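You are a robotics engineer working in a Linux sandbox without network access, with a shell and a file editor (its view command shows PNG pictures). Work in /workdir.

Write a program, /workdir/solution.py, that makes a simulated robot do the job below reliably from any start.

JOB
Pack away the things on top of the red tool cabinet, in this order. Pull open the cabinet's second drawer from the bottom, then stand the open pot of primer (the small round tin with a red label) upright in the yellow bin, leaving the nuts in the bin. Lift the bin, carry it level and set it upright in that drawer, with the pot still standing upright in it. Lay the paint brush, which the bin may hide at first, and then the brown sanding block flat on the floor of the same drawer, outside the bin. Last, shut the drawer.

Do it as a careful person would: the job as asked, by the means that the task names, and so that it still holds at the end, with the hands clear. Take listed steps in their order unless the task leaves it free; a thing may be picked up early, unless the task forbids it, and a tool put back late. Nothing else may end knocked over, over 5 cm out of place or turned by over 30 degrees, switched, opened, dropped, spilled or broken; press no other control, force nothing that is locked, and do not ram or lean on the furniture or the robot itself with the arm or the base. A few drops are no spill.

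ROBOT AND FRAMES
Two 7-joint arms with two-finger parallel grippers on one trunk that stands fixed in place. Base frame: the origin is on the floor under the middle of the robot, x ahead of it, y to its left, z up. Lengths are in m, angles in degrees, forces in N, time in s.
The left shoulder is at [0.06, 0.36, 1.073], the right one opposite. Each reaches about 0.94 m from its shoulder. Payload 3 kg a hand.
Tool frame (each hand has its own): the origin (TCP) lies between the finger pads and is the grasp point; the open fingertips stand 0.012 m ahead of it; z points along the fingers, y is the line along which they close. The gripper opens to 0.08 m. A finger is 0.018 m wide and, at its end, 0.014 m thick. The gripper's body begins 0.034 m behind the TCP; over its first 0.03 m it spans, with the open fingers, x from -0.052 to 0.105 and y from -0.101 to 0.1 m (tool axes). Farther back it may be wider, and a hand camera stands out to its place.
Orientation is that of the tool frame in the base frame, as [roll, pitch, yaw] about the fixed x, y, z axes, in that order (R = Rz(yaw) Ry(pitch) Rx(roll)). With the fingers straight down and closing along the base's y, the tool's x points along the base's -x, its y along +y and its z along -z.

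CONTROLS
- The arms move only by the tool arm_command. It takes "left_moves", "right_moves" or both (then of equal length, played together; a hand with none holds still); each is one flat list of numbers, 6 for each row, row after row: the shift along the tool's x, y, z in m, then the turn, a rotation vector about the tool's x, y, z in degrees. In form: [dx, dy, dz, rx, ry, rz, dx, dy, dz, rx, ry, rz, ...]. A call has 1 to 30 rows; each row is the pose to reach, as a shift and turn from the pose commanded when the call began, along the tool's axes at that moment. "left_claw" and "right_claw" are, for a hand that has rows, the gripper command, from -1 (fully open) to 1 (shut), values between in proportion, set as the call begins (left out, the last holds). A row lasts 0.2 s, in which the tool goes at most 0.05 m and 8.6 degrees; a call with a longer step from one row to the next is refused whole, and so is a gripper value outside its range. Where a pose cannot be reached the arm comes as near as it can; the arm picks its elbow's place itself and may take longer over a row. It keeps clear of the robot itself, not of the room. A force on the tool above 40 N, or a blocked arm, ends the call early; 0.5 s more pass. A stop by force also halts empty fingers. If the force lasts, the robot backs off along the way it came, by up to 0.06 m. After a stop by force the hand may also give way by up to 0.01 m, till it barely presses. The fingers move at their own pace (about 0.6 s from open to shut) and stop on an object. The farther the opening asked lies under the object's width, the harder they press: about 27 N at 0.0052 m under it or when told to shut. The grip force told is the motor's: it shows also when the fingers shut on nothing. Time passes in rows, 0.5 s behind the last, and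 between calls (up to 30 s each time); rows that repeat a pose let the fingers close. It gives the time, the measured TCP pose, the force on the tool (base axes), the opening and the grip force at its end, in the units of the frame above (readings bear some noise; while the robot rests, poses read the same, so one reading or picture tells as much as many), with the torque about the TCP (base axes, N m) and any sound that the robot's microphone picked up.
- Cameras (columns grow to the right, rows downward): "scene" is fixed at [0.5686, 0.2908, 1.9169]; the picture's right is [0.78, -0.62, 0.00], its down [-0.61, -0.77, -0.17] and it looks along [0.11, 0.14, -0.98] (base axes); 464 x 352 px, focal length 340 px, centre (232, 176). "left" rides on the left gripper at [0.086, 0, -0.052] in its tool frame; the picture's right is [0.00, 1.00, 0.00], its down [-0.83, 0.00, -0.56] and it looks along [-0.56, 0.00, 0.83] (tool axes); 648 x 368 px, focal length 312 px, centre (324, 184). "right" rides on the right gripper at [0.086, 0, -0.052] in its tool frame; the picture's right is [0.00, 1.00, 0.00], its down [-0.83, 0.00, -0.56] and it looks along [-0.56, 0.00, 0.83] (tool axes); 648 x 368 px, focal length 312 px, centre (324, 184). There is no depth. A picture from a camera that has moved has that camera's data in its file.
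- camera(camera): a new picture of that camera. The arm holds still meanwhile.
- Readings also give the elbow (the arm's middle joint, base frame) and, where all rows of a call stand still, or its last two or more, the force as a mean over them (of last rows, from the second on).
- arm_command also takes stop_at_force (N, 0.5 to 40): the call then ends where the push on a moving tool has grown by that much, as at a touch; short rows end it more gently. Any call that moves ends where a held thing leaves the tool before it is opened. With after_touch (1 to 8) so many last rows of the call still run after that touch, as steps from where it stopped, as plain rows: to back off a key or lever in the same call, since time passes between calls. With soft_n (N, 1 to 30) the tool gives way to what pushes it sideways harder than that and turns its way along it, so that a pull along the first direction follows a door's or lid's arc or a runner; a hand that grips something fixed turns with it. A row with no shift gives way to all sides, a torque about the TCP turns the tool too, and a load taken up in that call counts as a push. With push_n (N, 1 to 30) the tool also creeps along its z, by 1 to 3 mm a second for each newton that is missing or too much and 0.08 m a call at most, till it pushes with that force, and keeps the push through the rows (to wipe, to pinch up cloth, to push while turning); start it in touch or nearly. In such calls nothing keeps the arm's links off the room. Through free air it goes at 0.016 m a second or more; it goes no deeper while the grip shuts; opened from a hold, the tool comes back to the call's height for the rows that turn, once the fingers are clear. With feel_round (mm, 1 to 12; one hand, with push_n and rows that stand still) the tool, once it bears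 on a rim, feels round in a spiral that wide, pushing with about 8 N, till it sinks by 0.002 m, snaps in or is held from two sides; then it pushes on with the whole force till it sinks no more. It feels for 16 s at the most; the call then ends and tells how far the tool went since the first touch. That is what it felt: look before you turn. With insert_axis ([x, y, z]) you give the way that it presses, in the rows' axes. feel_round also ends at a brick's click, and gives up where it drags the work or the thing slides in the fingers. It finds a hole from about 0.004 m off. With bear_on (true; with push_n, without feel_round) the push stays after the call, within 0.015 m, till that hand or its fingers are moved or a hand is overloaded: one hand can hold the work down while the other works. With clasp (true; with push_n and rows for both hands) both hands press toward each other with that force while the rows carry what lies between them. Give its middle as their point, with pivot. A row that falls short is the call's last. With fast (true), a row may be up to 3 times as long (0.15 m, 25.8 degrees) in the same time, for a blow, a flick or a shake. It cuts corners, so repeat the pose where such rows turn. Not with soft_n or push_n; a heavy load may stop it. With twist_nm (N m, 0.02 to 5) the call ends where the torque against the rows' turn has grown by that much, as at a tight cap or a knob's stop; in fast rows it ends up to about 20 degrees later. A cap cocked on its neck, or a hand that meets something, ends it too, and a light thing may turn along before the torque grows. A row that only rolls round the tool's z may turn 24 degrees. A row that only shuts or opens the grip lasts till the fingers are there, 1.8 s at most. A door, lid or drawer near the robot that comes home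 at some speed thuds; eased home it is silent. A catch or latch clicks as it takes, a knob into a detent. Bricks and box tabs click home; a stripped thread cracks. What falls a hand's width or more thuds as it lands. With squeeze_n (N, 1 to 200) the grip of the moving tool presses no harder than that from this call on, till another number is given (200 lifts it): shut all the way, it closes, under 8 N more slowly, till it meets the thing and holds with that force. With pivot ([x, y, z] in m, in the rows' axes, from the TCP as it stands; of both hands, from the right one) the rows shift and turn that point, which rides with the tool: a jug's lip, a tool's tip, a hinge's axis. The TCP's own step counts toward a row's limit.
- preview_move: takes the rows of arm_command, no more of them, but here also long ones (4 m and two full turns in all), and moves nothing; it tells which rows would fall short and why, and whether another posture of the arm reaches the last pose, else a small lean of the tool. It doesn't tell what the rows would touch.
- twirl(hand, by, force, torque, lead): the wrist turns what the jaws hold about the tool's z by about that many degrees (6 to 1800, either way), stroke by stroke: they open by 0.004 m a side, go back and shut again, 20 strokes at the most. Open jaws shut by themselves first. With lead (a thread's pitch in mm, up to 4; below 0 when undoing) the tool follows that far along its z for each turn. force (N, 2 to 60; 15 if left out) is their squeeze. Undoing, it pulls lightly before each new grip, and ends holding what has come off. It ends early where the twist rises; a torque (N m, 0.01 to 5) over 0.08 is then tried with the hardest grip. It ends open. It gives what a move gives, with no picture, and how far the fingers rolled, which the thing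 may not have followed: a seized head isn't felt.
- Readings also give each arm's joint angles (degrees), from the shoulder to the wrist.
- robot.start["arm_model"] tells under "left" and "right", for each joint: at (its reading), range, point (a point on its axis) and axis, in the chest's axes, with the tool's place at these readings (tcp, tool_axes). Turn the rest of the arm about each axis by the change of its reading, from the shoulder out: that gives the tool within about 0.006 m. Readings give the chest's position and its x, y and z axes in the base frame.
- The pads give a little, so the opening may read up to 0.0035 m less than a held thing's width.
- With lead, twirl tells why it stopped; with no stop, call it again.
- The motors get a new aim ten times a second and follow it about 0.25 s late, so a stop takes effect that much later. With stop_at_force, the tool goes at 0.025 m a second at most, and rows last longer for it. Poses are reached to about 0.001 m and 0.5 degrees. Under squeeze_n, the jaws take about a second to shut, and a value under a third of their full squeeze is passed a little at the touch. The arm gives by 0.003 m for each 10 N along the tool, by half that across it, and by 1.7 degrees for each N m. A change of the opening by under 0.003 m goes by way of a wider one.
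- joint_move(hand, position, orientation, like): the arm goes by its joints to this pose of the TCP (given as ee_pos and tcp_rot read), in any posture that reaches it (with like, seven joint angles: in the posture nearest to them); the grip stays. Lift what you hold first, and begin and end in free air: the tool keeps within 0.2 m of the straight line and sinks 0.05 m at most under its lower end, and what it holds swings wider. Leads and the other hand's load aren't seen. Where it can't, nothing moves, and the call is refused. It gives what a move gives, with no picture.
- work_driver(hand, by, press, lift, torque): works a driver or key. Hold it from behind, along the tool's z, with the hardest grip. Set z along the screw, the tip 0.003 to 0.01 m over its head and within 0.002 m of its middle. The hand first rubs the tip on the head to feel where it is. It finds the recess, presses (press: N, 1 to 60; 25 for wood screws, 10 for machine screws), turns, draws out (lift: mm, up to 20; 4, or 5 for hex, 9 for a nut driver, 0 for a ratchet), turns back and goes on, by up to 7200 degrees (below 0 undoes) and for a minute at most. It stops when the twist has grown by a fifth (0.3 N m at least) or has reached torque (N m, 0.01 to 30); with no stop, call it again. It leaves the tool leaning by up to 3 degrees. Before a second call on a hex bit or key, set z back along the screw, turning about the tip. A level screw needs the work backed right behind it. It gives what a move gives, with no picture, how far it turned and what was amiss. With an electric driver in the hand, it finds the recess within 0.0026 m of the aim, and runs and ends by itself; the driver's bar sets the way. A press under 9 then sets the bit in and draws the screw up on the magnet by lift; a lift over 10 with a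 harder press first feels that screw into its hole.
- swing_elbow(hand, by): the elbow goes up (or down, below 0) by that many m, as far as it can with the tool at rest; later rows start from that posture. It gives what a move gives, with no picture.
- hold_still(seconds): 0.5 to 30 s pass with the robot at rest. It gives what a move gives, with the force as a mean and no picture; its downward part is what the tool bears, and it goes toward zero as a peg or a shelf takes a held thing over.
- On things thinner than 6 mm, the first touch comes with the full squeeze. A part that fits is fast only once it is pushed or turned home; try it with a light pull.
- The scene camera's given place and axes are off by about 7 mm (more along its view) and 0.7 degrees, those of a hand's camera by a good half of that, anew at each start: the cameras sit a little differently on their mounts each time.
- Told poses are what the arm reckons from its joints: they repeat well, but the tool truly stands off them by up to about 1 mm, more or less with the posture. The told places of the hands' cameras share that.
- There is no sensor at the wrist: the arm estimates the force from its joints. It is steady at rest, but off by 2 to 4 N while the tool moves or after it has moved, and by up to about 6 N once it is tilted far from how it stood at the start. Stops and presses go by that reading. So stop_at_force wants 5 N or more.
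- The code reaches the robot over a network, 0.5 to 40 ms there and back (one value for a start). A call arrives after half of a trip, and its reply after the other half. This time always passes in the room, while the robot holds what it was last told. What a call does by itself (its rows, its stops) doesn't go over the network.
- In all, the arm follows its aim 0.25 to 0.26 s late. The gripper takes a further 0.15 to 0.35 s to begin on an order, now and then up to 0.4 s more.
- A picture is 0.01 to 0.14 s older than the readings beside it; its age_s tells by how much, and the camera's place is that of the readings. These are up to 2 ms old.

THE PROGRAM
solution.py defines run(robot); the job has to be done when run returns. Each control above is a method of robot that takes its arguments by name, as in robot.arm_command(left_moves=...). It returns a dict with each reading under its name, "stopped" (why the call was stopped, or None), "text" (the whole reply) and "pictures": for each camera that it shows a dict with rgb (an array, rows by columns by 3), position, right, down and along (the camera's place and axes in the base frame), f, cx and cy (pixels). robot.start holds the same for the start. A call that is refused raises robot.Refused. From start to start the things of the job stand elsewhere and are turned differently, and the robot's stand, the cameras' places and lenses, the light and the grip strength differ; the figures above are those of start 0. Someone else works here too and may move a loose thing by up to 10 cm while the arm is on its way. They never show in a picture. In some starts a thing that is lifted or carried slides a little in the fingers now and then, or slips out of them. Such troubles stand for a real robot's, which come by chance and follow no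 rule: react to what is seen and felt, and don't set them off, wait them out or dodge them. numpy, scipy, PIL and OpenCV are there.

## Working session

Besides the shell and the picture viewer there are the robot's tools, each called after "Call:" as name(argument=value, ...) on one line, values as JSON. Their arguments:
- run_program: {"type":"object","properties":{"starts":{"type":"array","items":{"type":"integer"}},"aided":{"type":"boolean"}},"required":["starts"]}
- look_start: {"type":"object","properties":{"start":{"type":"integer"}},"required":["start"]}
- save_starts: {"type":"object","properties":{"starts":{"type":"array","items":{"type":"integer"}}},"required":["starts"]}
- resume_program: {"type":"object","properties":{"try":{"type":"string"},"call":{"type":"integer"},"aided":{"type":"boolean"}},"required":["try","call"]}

Start 0 reads:
clock: 0.0
left_ee_pos: [0.3264, 0.4462, 1.1868]
left_tcp_rot: [-180.0, -0.1, 180.0]
left_ft_force: [0.0, 0.0, 0.0]
left_ft_torque: [0.0, 0.0, 0.0]
left_grip_width: 0.0799
left_finger_force: 0.1
left_joint angles: [-13.8, -51.6, -2.8, 144.9, -2.2, 86.7, -15.4]
left_elbow: [-0.1322, 0.3171, 1.3341]
right_ee_pos: [0.4772, 0.0872, 1.1748]
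right_tcp_rot: [180.0, -0.1, 180.0]
right_ft_force: [0.0, 0.0, 0.0]
right_ft_torque: [0.0, 0.0, 0.0]
right_grip_width: 0.0799
right_finger_force: 0.0
right_joint angles: [42.5, 9.0, 4.9, 91.7, -0.7, 79.3, 47.5]
right_elbow: [0.152, -0.266, 1.372]
chest position: [0.0001, -0.0001, 1.0731]
chest axes: [[1.0, 0.0, 0.0], [0.0, 1.0, 0.0], [0.0, 0.0, 1.0]]
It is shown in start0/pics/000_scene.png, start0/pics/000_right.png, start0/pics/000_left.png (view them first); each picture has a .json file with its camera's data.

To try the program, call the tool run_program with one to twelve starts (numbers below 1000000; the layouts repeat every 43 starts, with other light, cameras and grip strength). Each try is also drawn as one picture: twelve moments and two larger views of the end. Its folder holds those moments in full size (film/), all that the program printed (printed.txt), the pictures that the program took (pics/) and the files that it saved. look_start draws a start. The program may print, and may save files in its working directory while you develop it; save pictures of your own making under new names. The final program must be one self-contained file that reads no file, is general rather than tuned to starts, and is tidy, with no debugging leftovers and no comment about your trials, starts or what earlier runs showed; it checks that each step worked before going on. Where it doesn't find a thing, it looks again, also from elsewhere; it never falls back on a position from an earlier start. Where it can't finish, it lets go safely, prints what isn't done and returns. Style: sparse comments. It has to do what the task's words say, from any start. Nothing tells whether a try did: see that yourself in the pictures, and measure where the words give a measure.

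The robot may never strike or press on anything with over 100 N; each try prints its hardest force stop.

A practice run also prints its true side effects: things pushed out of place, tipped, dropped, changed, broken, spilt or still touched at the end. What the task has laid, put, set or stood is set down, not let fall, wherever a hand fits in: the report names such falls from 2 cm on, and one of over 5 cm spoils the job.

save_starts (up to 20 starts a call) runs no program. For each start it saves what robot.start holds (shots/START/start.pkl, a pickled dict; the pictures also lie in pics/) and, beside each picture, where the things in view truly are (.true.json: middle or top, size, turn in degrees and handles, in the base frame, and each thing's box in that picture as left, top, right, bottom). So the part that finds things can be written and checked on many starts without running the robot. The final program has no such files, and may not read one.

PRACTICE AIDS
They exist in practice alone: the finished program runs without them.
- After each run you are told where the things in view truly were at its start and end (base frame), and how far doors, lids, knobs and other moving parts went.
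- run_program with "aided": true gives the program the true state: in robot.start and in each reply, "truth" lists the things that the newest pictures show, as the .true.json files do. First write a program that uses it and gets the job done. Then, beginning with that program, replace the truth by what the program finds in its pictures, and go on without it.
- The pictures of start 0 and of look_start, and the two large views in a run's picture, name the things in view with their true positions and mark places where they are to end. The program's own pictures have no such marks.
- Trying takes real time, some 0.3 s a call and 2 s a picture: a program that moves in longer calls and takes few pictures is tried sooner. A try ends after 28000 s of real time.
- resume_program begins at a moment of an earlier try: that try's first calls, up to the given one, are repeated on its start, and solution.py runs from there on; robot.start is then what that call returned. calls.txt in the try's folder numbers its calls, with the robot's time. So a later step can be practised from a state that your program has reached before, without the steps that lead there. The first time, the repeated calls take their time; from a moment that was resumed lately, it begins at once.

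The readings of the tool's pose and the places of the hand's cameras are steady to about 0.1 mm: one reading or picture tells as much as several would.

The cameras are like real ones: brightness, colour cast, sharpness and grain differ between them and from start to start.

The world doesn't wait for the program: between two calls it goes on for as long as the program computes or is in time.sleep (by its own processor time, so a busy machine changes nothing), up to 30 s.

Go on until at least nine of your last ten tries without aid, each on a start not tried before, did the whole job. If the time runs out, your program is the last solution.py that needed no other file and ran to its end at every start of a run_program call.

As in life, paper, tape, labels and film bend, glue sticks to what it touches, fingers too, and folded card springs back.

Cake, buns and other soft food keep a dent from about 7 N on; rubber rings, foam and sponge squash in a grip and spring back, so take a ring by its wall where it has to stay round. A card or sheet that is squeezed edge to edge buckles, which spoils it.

```bash
cd /workdir; ls -laR . | head -50; nproc; python3 -V; for f in start0/pics/*.json; do echo $f; cat $f; echo; done
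```

```text
.:
total 16
drwxr-xr-x  4 agent agent 4096 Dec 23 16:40 .
drwxr-xr-x 22 root  root  4096 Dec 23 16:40 ..
drwxr-xr-x  2 agent agent 4096 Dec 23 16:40 pics
drwxr-xr-x  3 agent agent 4096 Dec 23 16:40 start0

./pics:
total 8
drwxr-xr-x 2 agent agent 4096 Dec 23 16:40 .
drwxr-xr-x 4 agent agent 4096 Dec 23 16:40 ..

./start0:
total 12
drwxr-xr-x 3 agent agent 4096 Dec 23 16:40 .
drwxr-xr-x 4 agent agent 4096 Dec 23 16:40 ..
drwxr-xr-x 2 agent agent 4096 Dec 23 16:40 pics

./start0/pics:
total 948
drwxr-xr-x 2 agent agent   4096 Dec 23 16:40 .
drwxr-xr-x 3 agent agent   4096 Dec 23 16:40 ..
-rw-r--r-- 1 agent agent    196 Jan  1  1970 000_left.json
-rw-r--r-- 1 agent agent 334806 Jan  1  1970 000_left.png
-rw-r--r-- 1 agent agent    194 Jan  1  1970 000_right.json
-rw-r--r-- 1 agent agent 366888 Jan  1  1970 000_right.png
-rw-r--r-- 1 agent agent    197 Jan  1  1970 000_scene.json
-rw-r--r-- 1 agent agent 244516 Jan  1  1970 000_scene.png
2
Python 3.13.15
start0/pics/000_left.json
{"position": [0.2404, 0.4464, 1.2388], "right": [0.0002, 1.0, -0.0007], "down": [0.8277, 0.0003, 0.5612], "along": [0.5612, -0.0007, -0.8277], "f": 312.0, "cx": 324.0, "cy": 184.0, "age_s": 0.097}
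start0/pics/000_right.json
{"position": [0.392, 0.0873, 1.2271], "right": [-0.0003, 1.0, 0.0002], "down": [0.8279, 0.0002, 0.5608], "along": [0.5608, 0.0003, -0.8279], "f": 312.0, "cx": 324.0, "cy": 184.0, "age_s": 0.106}
start0/pics/000_scene.json
{"position": [0.5686, 0.2908, 1.9169], "right": [0.7834, -0.6216, 0.0], "down": [-0.612, -0.7713, -0.1748], "along": [0.1087, 0.1369, -0.9846], "f": 340.0, "cx": 232.0, "cy": 176.0, "age_s": 0.088}
```

View /workdir/start0/pics/000_scene.png

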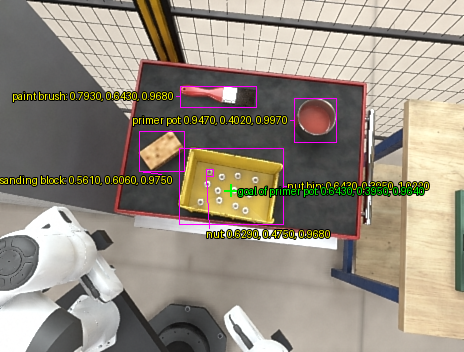

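View /workdir/start0/pics/000_right.png

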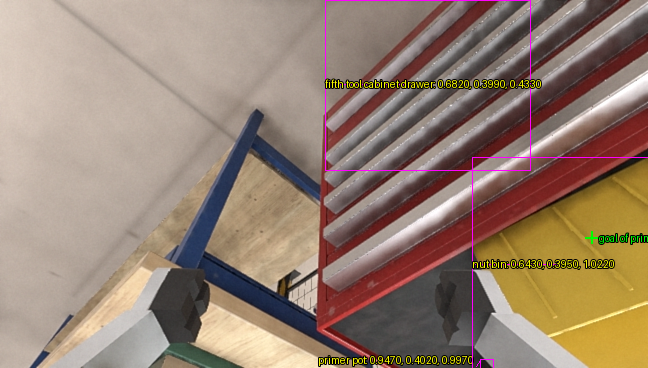

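View /workdir/start0/pics/000_left.png

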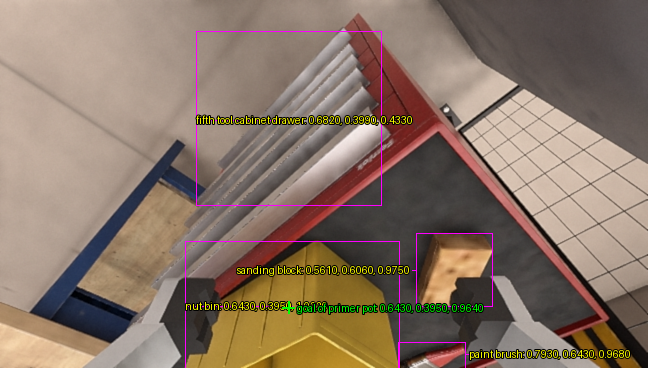

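Call:
save_starts(starts=[0,1,2,3,4,5,6,7,8,9,10,11,12,13,14,15,16,17,18,19])

```text
shots/0: start.pkl, pics/000_scene.true.json, pics/000_right.true.json, pics/000_left.true.json
shots/1: start.pkl, pics/000_scene.true.json, pics/000_right.true.json, pics/000_left.true.json
shots/2: start.pkl, pics/000_scene.true.json, pics/000_right.true.json, pics/000_left.true.json
shots/3: start.pkl, pics/000_scene.true.json, pics/000_right.true.json, pics/000_left.true.json
shots/4: start.pkl, pics/000_scene.true.json, pics/000_right.true.json, pics/000_left.true.json
shots/5: start.pkl, pics/000_scene.true.json, pics/000_right.true.json, pics/000_left.true.json
shots/6: start.pkl, pics/000_scene.true.json, pics/000_right.true.json, pics/000_left.true.json
shots/7: start.pkl, pics/000_scene.true.json, pics/000_right.true.json, pics/000_left.true.json
shots/8: start.pkl, pics/000_scene.true.json, pics/000_right.true.json, pics/000_left.true.json
shots/9: start.pkl, pics/000_scene.true.json, pics/000_right.true.json, pics/000_left.true.json
shots/10: start.pkl, pics/000_scene.true.json, pics/000_right.true.json, pics/000_left.true.json
shots/11: start.pkl, pics/000_scene.true.json, pics/000_right.true.json, pics/000_left.true.json
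shots/12: start.pkl, pics/000_scene.true.json, pics/000_right.true.json, pics/000_left.true.json
shots/13: start.pkl, pics/000_scene.true.json, pics/000_right.true.json, pics/000_left.true.json
shots/14: start.pkl, pics/000_scene.true.json, pics/000_right.true.json, pics/000_left.true.json
shots/15: start.pkl, pics/000_scene.true.json, pics/000_right.true.json, pics/000_left.true.json
shots/16: start.pkl, pics/000_scene.true.json, pics/000_right.true.json, pics/000_left.true.json
shots/17: start.pkl, pics/000_scene.true.json, pics/000_right.true.json, pics/000_left.true.json
shots/18: start.pkl, pics/000_scene.true.json, pics/000_right.true.json, pics/000_left.true.json
shots/19: start.pkl, pics/000_scene.true.json, pics/000_right.true.json, pics/000_left.true.json
```

Call:
look_start(start=1)

```text
clock: 0.0
left_ee_pos: [0.3837, 0.5384, 1.2647]
left_tcp_rot: [-180.0, 0.0, 180.0]
left_ft_force: [0.0, 0.0, 0.0]
left_ft_torque: [0.0, 0.0, 0.0]
left_grip_width: 0.08
left_finger_force: 0.1
left_joint angles: [-22.8, -32.8, -4.2, 121.8, -2.3, 90.9, -26.4]
left_elbow: [-0.0361, 0.326, 1.383]
right_ee_pos: [0.5314, -0.0094, 1.2627]
right_tcp_rot: [180.0, 0.0, -180.0]
right_ft_force: [0.0, 0.0, 0.0]
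right_ft_torque: [0.0, 0.0, 0.0]
right_grip_width: 0.08
right_finger_force: 0.0
right_joint angles: [32.9, 6.5, 4.1, 82.1, -0.5, 91.4, 37.0]
right_elbow: [0.156, -0.291, 1.3781]
chest position: [0.0001, 0.0, 1.0731]
chest axes: [[1.0, 0.0, 0.0], [0.0, 1.0, 0.0], [0.0, 0.0, 1.0]]
pictures: runs/002_start1/pics/000_scene.png, runs/002_start1/pics/000_right.png, runs/002_start1/pics/000_left.png
```

```bash
cd /workdir; ls -R shots/0 runs; for f in shots/0/pics/*.true.json; do echo $f; cat $f; echo; done; python3 -c "
import pickle
s=pickle.load(open('shots/0/start.pkl','rb'))
for k,v in s.items():
    if k=='pictures':
        for c,p in v.items(): print(c,{a:(b.shape if hasattr(b,'shape') and a=='rgb' else b) for a,b in p.items()})
    else: print(k,repr(v))
"
```

```text
runs:
002_start1

runs/002_start1:
pics

runs/002_start1/pics:
000_left.json
000_left.png
000_right.json
000_right.png
000_scene.json
000_scene.png

shots/0:
pics
start.pkl

shots/0/pics:
000_left.json
000_left.png
000_left.true.json
000_right.json
000_right.png
000_right.true.json
000_scene.json
000_scene.png
000_scene.true.json
shots/0/pics/000_left.true.json
{"time_s": 0.0, "things": [{"name": "fifth tool cabinet drawer", "centre": [0.682, 0.399, 0.433], "handles": [[0.571, 0.288, 0.538]], "moves": "slides", "axis": [-0.71, -0.71, 0.0], "now": 0.0, "shut_open": [0.0, 0.375], "box": [196, 31, 381, 205]}, {"name": "primer pot", "centre": [0.947, 0.402, 0.997], "size": [0.104, 0.101, 0.074], "yaw": -55.0, "tilt": 0, "foot_top_z": [0.96, 1.034]}, {"name": "nut bin", "top": [0.643, 0.395, 0.964], "size": [0.136, 0.221], "yaw": 41.0}, {"name": "nut bin", "centre": [0.643, 0.395, 1.022], "size": [0.15, 0.235, 0.125], "yaw": 41.0, "tilt": 0, "foot_top_z": [0.96, 1.085], "handles": [[0.719, 0.308, 1.025]], "box":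 [185, 241, 399, 368]}, {"name": "paint brush", "centre": [0.793, 0.643, 0.968], "size": [0.22, 0.051, 0.017], "yaw": -46.0, "tilt": 0, "foot_top_z": [0.96, 0.977], "handles": [[0.749, 0.69, 0.968]], "box": [398, 342, 465, 368]}, {"name": "sanding block", "centre": [0.561, 0.606, 0.975], "size": [0.11, 0.062, 0.03], "yaw": 178.0, "tilt": 0, "foot_top_z": [0.96, 0.99], "box": [416, 233, 492, 306]}, {"name": "nut", "centre": [0.629, 0.475, 0.968], "size": [0.019, 0.016, 0.008], "yaw": -98.0, "tilt": 0, "foot_top_z": [0.964, 0.972]}]}
shots/0/pics/000_right.true.json
{"time_s": 0.0, "things": [{"name": "fifth tool cabinet drawer", "centre": [0.682, 0.399, 0.433], "handles": [[0.571, 0.288, 0.538]], "moves": "slides", "axis": [-0.71, -0.71, 0.0], "now": 0.0, "shut_open": [0.0, 0.375], "box": [325, 0, 530, 170]}, {"name": "primer pot", "centre": [0.947, 0.402, 0.997], "size": [0.104, 0.101, 0.074], "yaw": -55.0, "tilt": 0, "foot_top_z": [0.96, 1.034], "box": [480, 359, 493, 368]}, {"name": "nut bin", "top": [0.643, 0.395, 0.964], "size": [0.136, 0.221], "yaw": 41.0}, {"name": "nut bin", "centre": [0.643, 0.395, 1.022], "size": [0.15, 0.235, 0.125], "yaw": 41.0, "tilt": 0, "foot_top_z": [0.96, 1.085], "handles": [[0.719, 0.308, 1.025]], "box": [472, 157, 648, 368]}, {"name": "paint brush", "centre": [0.793, 0.643, 0.968], "size": [0.22, 0.051, 0.017], "yaw": -46.0, "tilt": 0, "foot_top_z": [0.96, 0.977], "handles": [[0.749, 0.69, 0.968]]}, {"name": "sanding block", "centre": [0.561, 0.606, 0.975], "size": [0.11, 0.062, 0.03], "yaw": 178.0, "tilt": 0, "foot_top_z": [0.96, 0.99]}, {"name": "nut", "centre": [0.629, 0.475, 0.968], "size": [0.019, 0.016, 0.008], "yaw": -98.0, "tilt": 0, "foot_top_z": [0.964, 0.972]}]}
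shots/0/pics/000_scene.true.json
{"time_s": 0.0, "things": [{"name": "fifth tool cabinet drawer", "centre": [0.682, 0.399, 0.433], "handles": [[0.571, 0.288, 0.538]], "moves": "slides", "axis": [-0.71, -0.71, 0.0], "now": 0.0, "shut_open": [0.0, 0.375]}, {"name": "primer pot", "centre": [0.947, 0.402, 0.997], "size": [0.104, 0.101, 0.074], "yaw": -55.0, "tilt": 0, "foot_top_z": [0.96, 1.034], "box": [294, 98, 336, 142]}, {"name": "nut bin", "top": [0.643, 0.395, 0.964], "size": [0.136, 0.221], "yaw": 41.0}, {"name": "nut bin", "centre": [0.643, 0.395, 1.022], "size": [0.15, 0.235, 0.125], "yaw": 41.0, "tilt": 0, "foot_top_z": [0.96, 1.085], "handles": [[0.719, 0.308, 1.025]], "box": [179, 148, 283, 224]}, {"name": "paint brush", "centre": [0.793, 0.643, 0.968], "size": [0.22, 0.051, 0.017], "yaw": -46.0, "tilt": 0, "foot_top_z": [0.96, 0.977], "handles": [[0.749, 0.69, 0.968]], "box": [180, 86, 256, 107]}, {"name": "sanding block", "centre": [0.561, 0.606, 0.975], "size": [0.11, 0.062, 0.03], "yaw": 178.0, "tilt": 0, "foot_top_z": [0.96, 0.99], "box": [139, 131, 184, 171]}, {"name": "nut", "centre": [0.629, 0.475, 0.968], "size": [0.019, 0.016, 0.008], "yaw": -98.0, "tilt": 0, "foot_top_z": [0.964, 0.972], "box": [206, 169, 213, 176]}]}
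stopped None
text 'clock: 0.0\nleft_ee_pos: [0.3264, 0.4462, 1.1868]\nleft_tcp_rot: [-180.0, -0.1, 180.0]\nleft_ft_force: [0.0, 0.0, 0.0]\nleft_ft_torque: [0.0, 0.0, 0.0]\nleft_grip_width: 0.0799\nleft_finger_force: 0.1\nleft_joint angles: [-13.8, -51.6, -2.8, 144.9, -2.2, 86.7, -15.4]\nleft_elbow: [-0.1322, 0.3171, 1.3341]\nright_ee_pos: [0.4772, 0.0872, 1.1748]\nright_tcp_rot: [180.0, -0.1, 180.0]\nright_ft_force: [0.0, 0.0, 0.0]\nright_ft_torque: [0.0, 0.0, 0.0]\nright_grip_width: 0.0799\nright_finger_force: 0.0\nright_joint angles: [42.5, 9.0, 4.9, 91.7, -0.7, 79.3, 47.5]\nright_elbow: [0.152, -0.266, 1.372]\nchest position: [0.0001, -0.0001, 1.0731]\nchest axes: [[1.0, 0.0, 0.0], [0.0, 1.0, 0.0], [0.0, 0.0, 1.0]]'
clock 0.0
left_ee_pos [0.3264, 0.4462, 1.1868]
left_tcp_rot [-180.0, -0.1, 180.0]
left_ft_force [0.0, 0.0, 0.0]
left_ft_torque [0.0, 0.0, 0.0]
left_grip_width 0.0799
left_finger_force 0.1
left_joint angles [-13.8, -51.6, -2.8, 144.9, -2.2, 86.7, -15.4]
left_elbow [-0.1322, 0.3171, 1.3341]
right_ee_pos [0.4772, 0.0872, 1.1748]
right_tcp_rot [180.0, -0.1, 180.0]
right_ft_force [0.0, 0.0, 0.0]
right_ft_torque [0.0, 0.0, 0.0]
right_grip_width 0.0799
right_finger_force 0.0
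right_joint angles [42.5, 9.0, 4.9, 91.7, -0.7, 79.3, 47.5]
right_elbow [0.152, -0.266, 1.372]
chest position [0.0001, -0.0001, 1.0731]
chest axes [[1.0, 0.0, 0.0], [0.0, 1.0, 0.0], [0.0, 0.0, 1.0]]
scene {'position': array([0.5686, 0.2908, 1.9169]), 'right': array([ 0.7834, -0.6216,  0.    ]), 'down': array([-0.612 , -0.7713, -0.1748]), 'along': array([ 0.1087,  0.1369, -0.9846]), 'f': 340.0, 'cx': 232.0, 'cy': 176.0, 'age_s': 0.088, 'rgb': (352, 464, 3)}
right {'position': array([0.392 , 0.0873, 1.2271]), 'right': array([-3.e-04,  1.e+00,  2.e-04]), 'down': array([8.279e-01, 2.000e-04, 5.608e-01]), 'along': array([ 5.608e-01,  3.000e-04, -8.279e-01]), 'f': 312.0, 'cx': 324.0, 'cy': 184.0, 'age_s': 0.106, 'rgb': (368, 648, 3)}
left {'position': array([0.2404, 0.4464, 1.2388]), 'right': array([ 2.e-04,  1.e+00, -7.e-04]), 'down': array([8.277e-01, 3.000e-04, 5.612e-01]), 'along': array([ 5.612e-01, -7.000e-04, -8.277e-01]), 'f': 312.0, 'cx': 324.0, 'cy': 184.0, 'age_s': 0.097, 'rgb': (368, 648, 3)}
arm_model {'left': {'at': [-13.76, -51.59, -2.79, 144.89, -2.18, 86.73, -15.42], 'range': [[-164.0, 164.0], [-99.0, 99.0], [-164.0, 164.0], [6.0, 174.0], [-164.0, 164.0], [-33.0, 179.0], [-209.0, 119.0]], 'point': [[0.06, 0.36, 0.0], [0.06, 0.36, 0.0], [-0.1805, 0.3011, 0.1963], [-0.1317, 0.3172, 0.2609], [0.2417, 0.4231, 0.3209], [0.2417, 0.4231, 0.3209], [0.3264, 0.4464, 0.2138]], 'axis': [[0.0, 0.0, -1.0], [-0.2379, 0.9713, 0.0], [0.7611, 0.1864, -0.6213], [-0.267, 0.9629, -0.0382], [-0.9626, -0.2646, 0.0581], [-0.2651, 0.9642, -0.0001], [0.001, 0.0004, 1.0]], 'slides': [False, False, False, False, False, False, False], 'tcp': [0.3263, 0.4463, 0.1138], 'tool_axes': [[-1.0, 0.0008, 0.001], [0.0008, 1.0, -0.0004], [-0.001, -0.0004, -1.0]]}, 'right': {'at': [42.54, 9.03, 4.87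, 91.71, -0.71, 79.34, 47.48], 'range': [[-164.0, 164.0], [-99.0, 99.0], [-164.0, 164.0], [6.0, 174.0], [-164.0, 164.0], [-33.0, 179.0], [-209.0, 119.0]], 'point': [[0.06, -0.36, 0.0], [0.06, -0.36, 0.0], [0.0965, -0.3265, 0.3121], [0.1516, -0.2664, 0.2992], [0.4177, 0.0223, 0.3089], [0.4177, 0.0223, 0.3089], [0.4771, 0.0872, 0.2019]], 'axis': [[0.0, 0.0, 1.0], [-0.6761, 0.7368, 0.0], [0.1156, 0.1061, 0.9876], [-0.7354, 0.6775, 0.0133], [0.6639, 0.7244, -0.1857], [-0.7371, 0.6758, 0.0011], [-0.0013, 0.0003, -1.0]], 'slides': [False, False, False, False, False, False, False], 'tcp': [0.477, 0.0872, 0.1019], 'tool_axes': [[-1.0, 0.0001, 0.0013], [0.0001, 1.0, 0.0003], [-0.0013, 0.0003, -1.0]]}}
```

Call:
save_starts(starts=[20,21,22,23,24,25,26,27,28,29,30,31,32,33,34,35,36,37,38,39])

```text
shots/20: start.pkl, pics/000_scene.true.json, pics/000_right.true.json, pics/000_left.true.json
shots/21: start.pkl, pics/000_scene.true.json, pics/000_right.true.json, pics/000_left.true.json
shots/22: start.pkl, pics/000_scene.true.json, pics/000_right.true.json, pics/000_left.true.json
shots/23: start.pkl, pics/000_scene.true.json, pics/000_right.true.json, pics/000_left.true.json
shots/24: start.pkl, pics/000_scene.true.json, pics/000_right.true.json, pics/000_left.true.json
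shots/25: start.pkl, pics/000_scene.true.json, pics/000_right.true.json, pics/000_left.true.json
shots/26: start.pkl, pics/000_scene.true.json, pics/000_right.true.json, pics/000_left.true.json
shots/27: start.pkl, pics/000_scene.true.json, pics/000_right.true.json, pics/000_left.true.json
shots/28: start.pkl, pics/000_scene.true.json, pics/000_right.true.json, pics/000_left.true.json
shots/29: start.pkl, pics/000_scene.true.json, pics/000_right.true.json, pics/000_left.true.json
shots/30: start.pkl, pics/000_scene.true.json, pics/000_right.true.json, pics/000_left.true.json
shots/31: start.pkl, pics/000_scene.true.json, pics/000_right.true.json, pics/000_left.true.json
shots/32: start.pkl, pics/000_scene.true.json, pics/000_right.true.json, pics/000_left.true.json
shots/33: start.pkl, pics/000_scene.true.json, pics/000_right.true.json, pics/000_left.true.json
shots/34: start.pkl, pics/000_scene.true.json, pics/000_right.true.json, pics/000_left.true.json
shots/35: start.pkl, pics/000_scene.true.json, pics/000_right.true.json, pics/000_left.true.json
shots/36: start.pkl, pics/000_scene.true.json, pics/000_right.true.json, pics/000_left.true.json
shots/37: start.pkl, pics/000_scene.true.json, pics/000_right.true.json, pics/000_left.true.json
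shots/38: start.pkl, pics/000_scene.true.json, pics/000_right.true.json, pics/000_left.true.json
shots/39: start.pkl, pics/000_scene.true.json, pics/000_right.true.json, pics/000_left.true.json
```

Call:
save_starts(starts=[40,41,42,43,44,45,46,47,48,49,50,51,52,53,54,55,56,57,58,59])

```text
shots/40: start.pkl, pics/000_scene.true.json, pics/000_right.true.json, pics/000_left.true.json
shots/41: start.pkl, pics/000_scene.true.json, pics/000_right.true.json, pics/000_left.true.json
shots/42: start.pkl, pics/000_scene.true.json, pics/000_right.true.json, pics/000_left.true.json
shots/43: start.pkl, pics/000_scene.true.json, pics/000_right.true.json, pics/000_left.true.json
shots/44: start.pkl, pics/000_scene.true.json, pics/000_right.true.json, pics/000_left.true.json
shots/45: start.pkl, pics/000_scene.true.json, pics/000_right.true.json, pics/000_left.true.json
shots/46: start.pkl, pics/000_scene.true.json, pics/000_right.true.json, pics/000_left.true.json
shots/47: start.pkl, pics/000_scene.true.json, pics/000_right.true.json, pics/000_left.true.json
shots/48: start.pkl, pics/000_scene.true.json, pics/000_right.true.json, pics/000_left.true.json
shots/49: start.pkl, pics/000_scene.true.json, pics/000_right.true.json, pics/000_left.true.json
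shots/50: start.pkl, pics/000_scene.true.json, pics/000_right.true.json, pics/000_left.true.json
shots/51: start.pkl, pics/000_scene.true.json, pics/000_right.true.json, pics/000_left.true.json
shots/52: start.pkl, pics/000_scene.true.json, pics/000_right.true.json, pics/000_left.true.json
shots/53: start.pkl, pics/000_scene.true.json, pics/000_right.true.json, pics/000_left.true.json
shots/54: start.pkl, pics/000_scene.true.json, pics/000_right.true.json, pics/000_left.true.json
shots/55: start.pkl, pics/000_scene.true.json, pics/000_right.true.json, pics/000_left.true.json
shots/56: start.pkl, pics/000_scene.true.json, pics/000_right.true.json, pics/000_left.true.json
shots/57: start.pkl, pics/000_scene.true.json, pics/000_right.true.json, pics/000_left.true.json
shots/58: start.pkl, pics/000_scene.true.json, pics/000_right.true.json, pics/000_left.true.json
shots/59: start.pkl, pics/000_scene.true.json, pics/000_right.true.json, pics/000_left.true.json
```

```bash
cd /workdir; mkdir -p dev; cat > dev/summ.py <<'E'
import json,pickle,numpy as np
from PIL import Image,ImageDraw
for s in range(46):
    T={}
    for c in ['left','right','scene']:
        for t in json.load(open(f'shots/{s}/pics/000_{c}.true.json'))['things']:
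            if 'top' in t: T['binfloor']=t
            else: T[t['name']]=t
    st=pickle.load(open(f'shots/{s}/start.pkl','rb'))
    d=[k for k in T if 'drawer' in k]
    o=f'{s} '
    for k in d:
        t=T[k]; o+=f"{k.split()[0]} c{t['centre']} h{t['handles']} ax{np.degrees(np.arctan2(t['axis'][1],t['axis'][0])):.0f} {t['shut_open'][1]} "
    print(o)
    print('    ',' | '.join(f"{k.split()[-1]} {T[k]['centre']} {T[k]['size']} {T[k]['yaw']:.0f}" for k in ['primer pot','nut bin','paint brush','sanding block'] if k in T), [k for k in T if k not in d+['primer pot','nut bin','paint brush','sanding block','binfloor','nut']])
for p in range(3):
    W=Image.new('RGB',(464*4,352*4))
    for i in range(16):
        s=p*16+i
        im=Image.fromarray(pickle.load(open(f'shots/{s}/start.pkl','rb'))['pictures']['scene']['rgb'])
        ImageDraw.Draw(im).text((3,3),str(s),fill=(0,255,0))
        W.paste(im,(i%4*464,i//4*352))
    W.save(f'dev/m{p}.png')
E
python3 dev/summ.py
```

```text
0 fifth c[0.682, 0.399, 0.433] h[[0.571, 0.288, 0.538]] ax-135 0.375 
     pot [0.947, 0.402, 0.997] [0.104, 0.101, 0.074] -55 | bin [0.643, 0.395, 1.022] [0.15, 0.235, 0.125] 41 | brush [0.793, 0.643, 0.968] [0.22, 0.051, 0.017] -46 | block [0.561, 0.606, 0.975] [0.11, 0.062, 0.03] 178 []
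1 fifth c[0.682, 0.329, 0.433] h[[0.571, 0.218, 0.538]] ax-135 0.375 
     pot [0.928, 0.332, 0.997] [0.104, 0.101, 0.074] -84 | bin [0.679, 0.325, 1.022] [0.15, 0.235, 0.125] -135 | brush [0.788, 0.552, 0.968] [0.22, 0.051, 0.017] -29 | block [0.556, 0.469, 0.975] [0.11, 0.062, 0.03] 50 []
2 fifth c[0.715, -0.3, 0.433] h[[0.558, -0.3, 0.538]] ax180 0.375 
     pot [0.658, -0.543, 0.997] [0.104, 0.101, 0.074] 53 | bin [0.71, -0.3, 1.022] [0.15, 0.235, 0.125] -180 | brush [0.942, -0.131, 0.968] [0.22, 0.051, 0.017] 65 | block [0.802, -0.089, 0.975] [0.11, 0.062, 0.03] -53 []
3 fifth c[0.682, 0.541, 0.433] h[[0.571, 0.43, 0.538]] ax-135 0.375 
     pot [0.878, 0.454, 0.997] [0.104, 0.101, 0.074] 48 | bin [0.679, 0.537, 1.022] [0.15, 0.235, 0.125] -135 | brush [0.854, 0.69, 0.968] [0.22, 0.051, 0.017] -105 | block [0.67, 0.758, 0.975] [0.11, 0.062, 0.03] 110 []
4 fifth c[0.715, 0.05, 0.433] h[[0.558, 0.05, 0.538]] ax180 0.375 
     pot [0.737, -0.186, 0.997] [0.104, 0.101, 0.074] -101 | bin [0.71, 0.05, 1.022] [0.15, 0.235, 0.125] -180 | brush [0.925, 0.095, 0.968] [0.22, 0.051, 0.017] -160 | block [0.662, 0.294, 0.975] [0.11, 0.062, 0.03] -27 []
5 fifth c[0.715, 0.15, 0.433] h[[0.558, 0.15, 0.538]] ax180 0.375 top c[0.721, 0.15, 0.872] h[[0.558, 0.15, 0.912]] ax180 0.375 
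     pot [0.935, -0.105, 0.997] [0.104, 0.101, 0.074] 131 | bin [0.71, 0.15, 1.022] [0.15, 0.235, 0.125] -180 | brush [0.92, 0.106, 0.968] [0.22, 0.051, 0.017] 4 | block [0.792, 0.357, 0.975] [0.11, 0.062, 0.03] 18 []
6 fifth c[0.765, 0.1, 0.433] h[[0.608, 0.1, 0.538]] ax180 0.375 
     pot [0.723, -0.165, 0.997] [0.104, 0.101, 0.074] -138 | bin [0.76, 0.1, 1.022] [0.15, 0.235, 0.125] -180 | brush [0.948, 0.314, 0.968] [0.22, 0.051, 0.017] -94 | block [0.834, 0.352, 0.975] [0.11, 0.062, 0.03] 67 []
7 fifth c[0.715, 0.25, 0.433] h[[0.558, 0.25, 0.538]] ax180 0.375 
     pot [0.848, -0.023, 0.997] [0.104, 0.101, 0.074] -67 | bin [0.718, 0.266, 1.022] [0.15, 0.235, 0.125] -164 | brush [0.952, 0.298, 0.968] [0.22, 0.051, 0.017] 122 | block [0.783, 0.482, 0.975] [0.11, 0.062, 0.03] -51 []
8 fifth c[0.665, -0.1, 0.433] h[[0.508, -0.1, 0.538]] ax180 0.375 top c[0.671, -0.1, 0.872] h[[0.508, -0.1, 0.912]] ax180 0.375 
     pot [0.877, -0.331, 0.997] [0.104, 0.101, 0.074] -147 | bin [0.66, -0.1, 1.022] [0.15, 0.235, 0.125] -180 | brush [0.892, -0.108, 0.968] [0.22, 0.051, 0.017] 56 | block [0.736, 0.17, 0.975] [0.11, 0.062, 0.03] 95 []
9 fifth c[0.715, 0.25, 0.433] h[[0.558, 0.25, 0.538]] ax180 0.375 
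     pot [0.747, -0.023, 0.997] [0.104, 0.101, 0.074] -99 | bin [0.71, 0.25, 1.022] [0.15, 0.235, 0.125] -180 | brush [0.973, 0.267, 0.968] [0.22, 0.051, 0.017] -117 | block [0.676, 0.519, 0.975] [0.11, 0.062, 0.03] -22 []
10 fifth c[0.715, 0.15, 0.433] h[[0.558, 0.15, 0.538]] ax180 0.375 
     pot [0.813, -0.123, 0.997] [0.104, 0.101, 0.074] 40 | bin [0.716, 0.115, 1.022] [0.15, 0.235, 0.125] -149 | brush [0.958, 0.174, 0.968] [0.22, 0.051, 0.017] -103 | block [0.727, 0.357, 0.975] [0.11, 0.062, 0.03] -127 []
11 fifth c[0.715, -0.05, 0.433] h[[0.558, -0.05, 0.538]] ax180 0.375 
     pot [0.666, -0.285, 0.997] [0.104, 0.101, 0.074] -5 | bin [0.71, -0.05, 1.022] [0.15, 0.235, 0.125] -180 | brush [0.848, -0.246, 0.968] [0.22, 0.051, 0.017] -6 | block [0.786, 0.159, 0.975] [0.11, 0.062, 0.03] 113 []
12 fifth c[0.715, -0.05, 0.433] h[[0.558, -0.05, 0.538]] ax180 0.375 top c[0.721, -0.05, 0.872] h[[0.558, -0.05, 0.912]] ax180 0.375 second c[0.721, -0.05, 0.779] h[[0.558, -0.05, 0.819]] ax180 0.375 
     pot [0.769, -0.329, 0.997] [0.104, 0.101, 0.074] -6 | bin [0.71, -0.05, 1.022] [0.15, 0.235, 0.125] -180 | brush [0.892, 0.158, 0.968] [0.22, 0.051, 0.017] -118 | block [0.685, 0.201, 0.975] [0.11, 0.062, 0.03] 35 []
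13 fifth c[0.647, 0.364, 0.433] h[[0.536, 0.253, 0.538]] ax-135 0.375 
     pot [0.746, 0.18, 0.997] [0.104, 0.101, 0.074] 138 | bin [0.643, 0.361, 1.022] [0.15, 0.235, 0.125] -135 | brush [0.807, 0.456, 0.968] [0.22, 0.051, 0.017] 116 | block [0.575, 0.607, 0.975] [0.11, 0.062, 0.03] 89 []
14 fifth c[0.682, 0.258, 0.433] h[[0.571, 0.147, 0.538]] ax-135 0.375 
     pot [0.962, 0.162, 0.997] [0.104, 0.101, 0.074] 105 | bin [0.679, 0.255, 1.022] [0.15, 0.235, 0.125] -135 | brush [0.835, 0.474, 0.968] [0.22, 0.051, 0.017] -43 | block [0.642, 0.591, 0.975] [0.11, 0.062, 0.03] -100 []
15 fifth c[0.682, 0.329, 0.433] h[[0.571, 0.218, 0.538]] ax-135 0.375 
     pot [0.977, 0.287, 0.997] [0.104, 0.101, 0.074] -21 | bin [0.679, 0.325, 1.022] [0.15, 0.235, 0.125] -135 | brush [0.8, 0.539, 0.968] [0.22, 0.051, 0.017] 147 | block [0.602, 0.628, 0.975] [0.11, 0.062, 0.03] 163 []
16 fifth c[0.665, 0.1, 0.433] h[[0.508, 0.1, 0.538]] ax180 0.375 top c[0.671, 0.1, 0.872] h[[0.508, 0.1, 0.912]] ax180 0.375 
     pot [0.821, -0.034, 0.997] [0.104, 0.101, 0.074] 66 | bin [0.66, 0.1, 1.022] [0.15, 0.235, 0.125] -180 | brush [0.85, 0.1, 0.968] [0.22, 0.051, 0.017] -180 | block [0.813, 0.269, 0.975] [0.11, 0.062, 0.03] -94 []
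17 fifth c[0.715, 0.25, 0.433] h[[0.558, 0.25, 0.538]] ax180 0.375 top c[0.721, 0.25, 0.872] h[[0.558, 0.25, 0.912]] ax180 0.375 
     pot [0.72, 0.054, 0.997] [0.104, 0.101, 0.074] 20 | bin [0.71, 0.25, 1.022] [0.15, 0.235, 0.125] -180 | brush [0.975, 0.19, 0.968] [0.22, 0.051, 0.017] 121 | block [0.802, 0.504, 0.975] [0.11, 0.062, 0.03] 118 []
18 fifth c[0.715, -0.25, 0.433] h[[0.558, -0.25, 0.538]] ax180 0.375 top c[0.721, -0.25, 0.872] h[[0.558, -0.25, 0.912]] ax180 0.375 
     pot [0.667, -0.529, 0.997] [0.104, 0.101, 0.074] -49 | bin [0.706, -0.207, 1.022] [0.15, 0.235, 0.125] -174 | brush [0.929, -0.267, 0.968] [0.22, 0.051, 0.017] -111 | block [0.681, 0.032, 0.975] [0.11, 0.062, 0.03] -13 []
19 fifth c[0.753, 0.329, 0.433] h[[0.642, 0.218, 0.538]] ax-135 0.375 
     pot [0.863, 0.151, 0.997] [0.104, 0.101, 0.074] 174 | bin [0.677, 0.412, 1.022] [0.15, 0.235, 0.125] 40 | brush [0.843, 0.496, 0.968] [0.22, 0.051, 0.017] 134 | block [0.632, 0.626, 0.975] [0.11, 0.062, 0.03] -131 []
20 fifth c[0.715, 0.15, 0.433] h[[0.558, 0.15, 0.538]] ax180 0.375 top c[0.721, 0.15, 0.872] h[[0.558, 0.15, 0.912]] ax180 0.375 
     pot [0.713, -0.075, 0.997] [0.104, 0.101, 0.074] -65 | bin [0.71, 0.15, 1.022] [0.15, 0.235, 0.125] -180 | brush [0.929, 0.094, 0.968] [0.22, 0.051, 0.017] -89 | block [0.78, 0.374, 0.975] [0.11, 0.062, 0.03] -169 []
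21 fifth c[0.765, 0.1, 0.433] h[[0.608, 0.1, 0.538]] ax180 0.375 
     pot [0.728, -0.174, 0.997] [0.104, 0.101, 0.074] 103 | bin [0.76, 0.1, 1.022] [0.15, 0.235, 0.125] -180 | brush [0.975, 0.234, 0.968] [0.22, 0.051, 0.017] -74 | block [0.825, 0.331, 0.975] [0.11, 0.062, 0.03] -143 []
22 fifth c[0.612, 0.612, 0.433] h[[0.501, 0.501, 0.538]] ax-135 0.375 
     pot [0.824, 0.438, 0.997] [0.104, 0.101, 0.074] 37 | bin [0.608, 0.608, 1.022] [0.15, 0.235, 0.125] -135 | brush [0.808, 0.73, 0.968] [0.22, 0.051, 0.017] -5 | block [0.566, 0.843, 0.975] [0.11, 0.062, 0.03] 51 []
23 fifth c[0.715, -0.25, 0.433] h[[0.558, -0.25, 0.538]] ax180 0.375 top c[0.721, -0.25, 0.872] h[[0.558, -0.25, 0.912]] ax180 0.375 
     pot [0.918, -0.506, 0.997] [0.104, 0.101, 0.074] -28 | bin [0.721, -0.306, 1.022] [0.15, 0.235, 0.125] -5 | brush [0.945, -0.116, 0.968] [0.22, 0.051, 0.017] 78 | block [0.709, 0.015, 0.975] [0.11, 0.062, 0.03] -2 []
24 fifth c[0.715, 0.05, 0.433] h[[0.558, 0.05, 0.538]] ax180 0.375 
     pot [0.858, -0.217, 0.997] [0.104, 0.101, 0.074] 174 | bin [0.71, 0.05, 1.022] [0.15, 0.235, 0.125] -180 | brush [0.907, 0.158, 0.968] [0.22, 0.051, 0.017] -47 | block [0.665, 0.301, 0.975] [0.11, 0.062, 0.03] -109 []
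25 fifth c[0.665, 0.2, 0.433] h[[0.508, 0.2, 0.538]] ax180 0.375 
     pot [0.879, -0.07, 0.997] [0.104, 0.101, 0.074] -145 | bin [0.66, 0.2, 1.022] [0.15, 0.235, 0.125] -180 | brush [0.939, 0.197, 0.968] [0.22, 0.051, 0.017] 97 | block [0.823, 0.383, 0.975] [0.11, 0.062, 0.03] 36 ['press lever']
26 fifth c[0.715, -0.25, 0.433] h[[0.558, -0.25, 0.538]] ax180 0.375 top c[0.721, -0.25, 0.872] h[[0.558, -0.25, 0.912]] ax180 0.375 
     pot [0.861, -0.488, 0.997] [0.104, 0.101, 0.074] -164 | bin [0.71, -0.25, 1.022] [0.15, 0.235, 0.125] -180 | brush [0.901, -0.084, 0.968] [0.22, 0.051, 0.017] -69 | block [0.669, -0.056, 0.975] [0.11, 0.062, 0.03] 59 []
27 fifth c[0.715, -0.25, 0.433] h[[0.558, -0.25, 0.538]] ax180 0.375 
     pot [0.724, -0.488, 0.997] [0.104, 0.101, 0.074] -169 | bin [0.733, -0.283, 1.022] [0.15, 0.235, 0.125] 68 | brush [0.97, -0.253, 0.968] [0.22, 0.051, 0.017] 107 | block [0.703, 0.019, 0.975] [0.11, 0.062, 0.03] 138 []
28 fifth c[0.665, 0.3, 0.433] h[[0.508, 0.3, 0.538]] ax180 0.375 
     pot [0.777, 0.037, 0.997] [0.104, 0.101, 0.074] -127 | bin [0.66, 0.3, 1.022] [0.15, 0.235, 0.125] -180 | brush [0.957, 0.266, 0.968] [0.22, 0.051, 0.017] 99 | block [0.678, 0.571, 0.975] [0.11, 0.062, 0.03] -138 []
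29 fifth c[0.715, -0.05, 0.433] h[[0.558, -0.05, 0.538]] ax180 0.375 top c[0.721, -0.05, 0.872] h[[0.558, -0.05, 0.912]] ax180 0.375 
     pot [0.795, -0.3, 0.997] [0.104, 0.101, 0.074] -53 | bin [0.796, -0.048, 1.022] [0.15, 0.235, 0.125] -91 | brush [0.913, 0.1, 0.968] [0.22, 0.051, 0.017] 9 | block [0.79, 0.22, 0.975] [0.11, 0.062, 0.03] 149 []
30 fifth c[0.715, 0.25, 0.433] h[[0.558, 0.25, 0.538]] ax180 0.375 
     pot [0.851, 0.098, 0.997] [0.104, 0.101, 0.074] 3 | bin [0.71, 0.25, 1.022] [0.15, 0.235, 0.125] -180 | brush [0.884, 0.32, 0.968] [0.22, 0.051, 0.017] 63 | block [0.8, 0.52, 0.975] [0.11, 0.062, 0.03] -101 []
31 fifth c[0.715, -0.15, 0.433] h[[0.558, -0.15, 0.538]] ax180 0.375 top c[0.721, -0.15, 0.872] h[[0.558, -0.15, 0.912]] ax180 0.375 
     pot [0.657, -0.396, 0.997] [0.104, 0.101, 0.074] -94 | bin [0.71, -0.15, 1.022] [0.15, 0.235, 0.125] -180 | brush [0.897, -0.286, 0.968] [0.22, 0.051, 0.017] -131 | block [0.776, 0.085, 0.975] [0.11, 0.062, 0.03] 64 []
32 fifth c[0.715, -0.3, 0.433] h[[0.558, -0.3, 0.538]] ax180 0.375 
     pot [0.768, -0.546, 0.997] [0.104, 0.101, 0.074] -79 | bin [0.71, -0.3, 1.022] [0.15, 0.235, 0.125] -180 | brush [0.956, -0.457, 0.968] [0.22, 0.051, 0.017] 125 | block [0.797, -0.077, 0.975] [0.11, 0.062, 0.03] 121 []
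33 fifth c[0.715, 0.05, 0.433] h[[0.558, 0.05, 0.538]] ax180 0.375 top c[0.721, 0.05, 0.872] h[[0.558, 0.05, 0.912]] ax180 0.375 
     pot [0.893, -0.09, 0.997] [0.104, 0.101, 0.074] -101 | bin [0.71, 0.05, 1.022] [0.15, 0.235, 0.125] -180 | brush [0.933, 0.092, 0.968] [0.22, 0.051, 0.017] -165 | block [0.659, 0.338, 0.975] [0.11, 0.062, 0.03] -177 []
34 fifth c[0.682, 0.329, 0.433] h[[0.571, 0.218, 0.538]] ax-135 0.375 top c[0.687, 0.333, 0.872] h[[0.571, 0.218, 0.912]] ax-135 0.375 
     pot [0.968, 0.251, 0.997] [0.104, 0.101, 0.074] -47 | bin [0.679, 0.325, 1.022] [0.15, 0.235, 0.125] -135 | brush [0.781, 0.494, 0.968] [0.22, 0.051, 0.017] 93 | block [0.634, 0.596, 0.975] [0.11, 0.062, 0.03] -39 []
35 fifth c[0.715, 0.05, 0.433] h[[0.558, 0.05, 0.538]] ax180 0.375 top c[0.721, 0.05, 0.872] h[[0.558, 0.05, 0.912]] ax180 0.375 
     pot [0.862, -0.195, 0.997] [0.104, 0.101, 0.074] -62 | bin [0.731, 0.039, 1.022] [0.15, 0.235, 0.125] 159 | brush [0.886, 0.238, 0.968] [0.22, 0.051, 0.017] 88 | block [0.774, 0.279, 0.975] [0.11, 0.062, 0.03] -135 []
36 fifth c[0.715, 0.25, 0.433] h[[0.558, 0.25, 0.538]] ax180 0.375 
     pot [0.676, 0.001, 0.997] [0.104, 0.101, 0.074] -18 | bin [0.71, 0.25, 1.022] [0.15, 0.235, 0.125] -180 | brush [0.926, 0.192, 0.968] [0.22, 0.051, 0.017] 128 | block [0.828, 0.47, 0.975] [0.11, 0.062, 0.03] 160 []
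37 fifth c[0.715, -0.05, 0.433] h[[0.558, -0.05, 0.538]] ax180 0.375 top c[0.721, -0.05, 0.872] h[[0.558, -0.05, 0.912]] ax180 0.375 
     pot [0.931, -0.249, 0.997] [0.104, 0.101, 0.074] 111 | bin [0.727, -0.093, 1.022] [0.15, 0.235, 0.125] -2 | brush [0.929, -0.087, 0.968] [0.22, 0.051, 0.017] 0 | block [0.834, 0.178, 0.975] [0.11, 0.062, 0.03] -62 []
38 fifth c[0.765, 0.1, 0.433] h[[0.608, 0.1, 0.538]] ax180 0.375 top c[0.771, 0.1, 0.872] h[[0.608, 0.1, 0.912]] ax180 0.375 
     pot [0.807, -0.143, 0.997] [0.104, 0.101, 0.074] -100 | bin [0.822, 0.048, 1.022] [0.15, 0.235, 0.125] -88 | brush [0.958, 0.253, 0.968] [0.22, 0.051, 0.017] 73 | block [0.812, 0.281, 0.975] [0.11, 0.062, 0.03] 175 ['press lever']
39 fifth c[0.715, 0.15, 0.433] h[[0.558, 0.15, 0.538]] ax180 0.375 
     pot [0.659, -0.079, 0.997] [0.104, 0.101, 0.074] -76 | bin [0.71, 0.15, 1.022] [0.15, 0.235, 0.125] -180 | brush [0.895, 0.125, 0.968] [0.22, 0.051, 0.017] 75 | block [0.856, 0.429, 0.975] [0.11, 0.062, 0.03] -163 ['press lever']
40 fifth c[0.715, -0.05, 0.433] h[[0.558, -0.05, 0.538]] ax180 0.375 
     pot [0.717, -0.26, 0.997] [0.104, 0.101, 0.074] 57 | bin [0.751, -0.042, 1.022] [0.15, 0.235, 0.125] 93 | brush [0.946, -0.115, 0.968] [0.22, 0.051, 0.017] 110 | block [0.745, 0.162, 0.975] [0.11, 0.062, 0.03] -133 ['press lever', 'press ram']
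41 fifth c[0.715, -0.05, 0.433] h[[0.558, -0.05, 0.538]] ax180 0.375 top c[0.721, -0.05, 0.872] h[[0.558, -0.05, 0.912]] ax180 0.375 
     pot [0.928, -0.264, 0.997] [0.104, 0.101, 0.074] 178 | bin [0.71, -0.05, 1.022] [0.15, 0.235, 0.125] -180 | brush [0.911, 0.168, 0.968] [0.22, 0.051, 0.017] -82 | block [0.765, 0.192, 0.975] [0.11, 0.062, 0.03] -180 []
42 fifth c[0.715, 0.05, 0.433] h[[0.558, 0.05, 0.538]] ax180 0.375 top c[0.721, 0.05, 0.872] h[[0.558, 0.05, 0.912]] ax180 0.375 
     pot [0.809, -0.175, 0.997] [0.104, 0.101, 0.074] 1 | bin [0.71, 0.05, 1.022] [0.15, 0.235, 0.125] -180 | brush [0.911, 0.195, 0.968] [0.22, 0.051, 0.017] -66 | block [0.71, 0.247, 0.975] [0.11, 0.062, 0.03] 80 []
43 fifth c[0.682, 0.399, 0.433] h[[0.571, 0.288, 0.538]] ax-135 0.375 
     pot [0.947, 0.402, 0.997] [0.104, 0.101, 0.074] -55 | bin [0.643, 0.395, 1.022] [0.15, 0.235, 0.125] 41 | brush [0.793, 0.643, 0.968] [0.22, 0.051, 0.017] -46 | block [0.561, 0.606, 0.975] [0.11, 0.062, 0.03] 178 []
44 fifth c[0.682, 0.329, 0.433] h[[0.571, 0.218, 0.538]] ax-135 0.375 
     pot [0.928, 0.332, 0.997] [0.104, 0.101, 0.074] -84 | bin [0.679, 0.325, 1.022] [0.15, 0.235, 0.125] -135 | brush [0.788, 0.552, 0.968] [0.22, 0.051, 0.017] -29 | block [0.556, 0.469, 0.975] [0.11, 0.062, 0.03] 50 []
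45 fifth c[0.715, -0.3, 0.433] h[[0.558, -0.3, 0.538]] ax180 0.375 
     pot [0.658, -0.543, 0.997] [0.104, 0.101, 0.074] 53 | bin [0.71, -0.3, 1.022] [0.15, 0.235, 0.125] -180 | brush [0.942, -0.131, 0.968] [0.22, 0.051, 0.017] 65 | block [0.802, -0.089, 0.975] [0.11, 0.062, 0.03] -53 []
```

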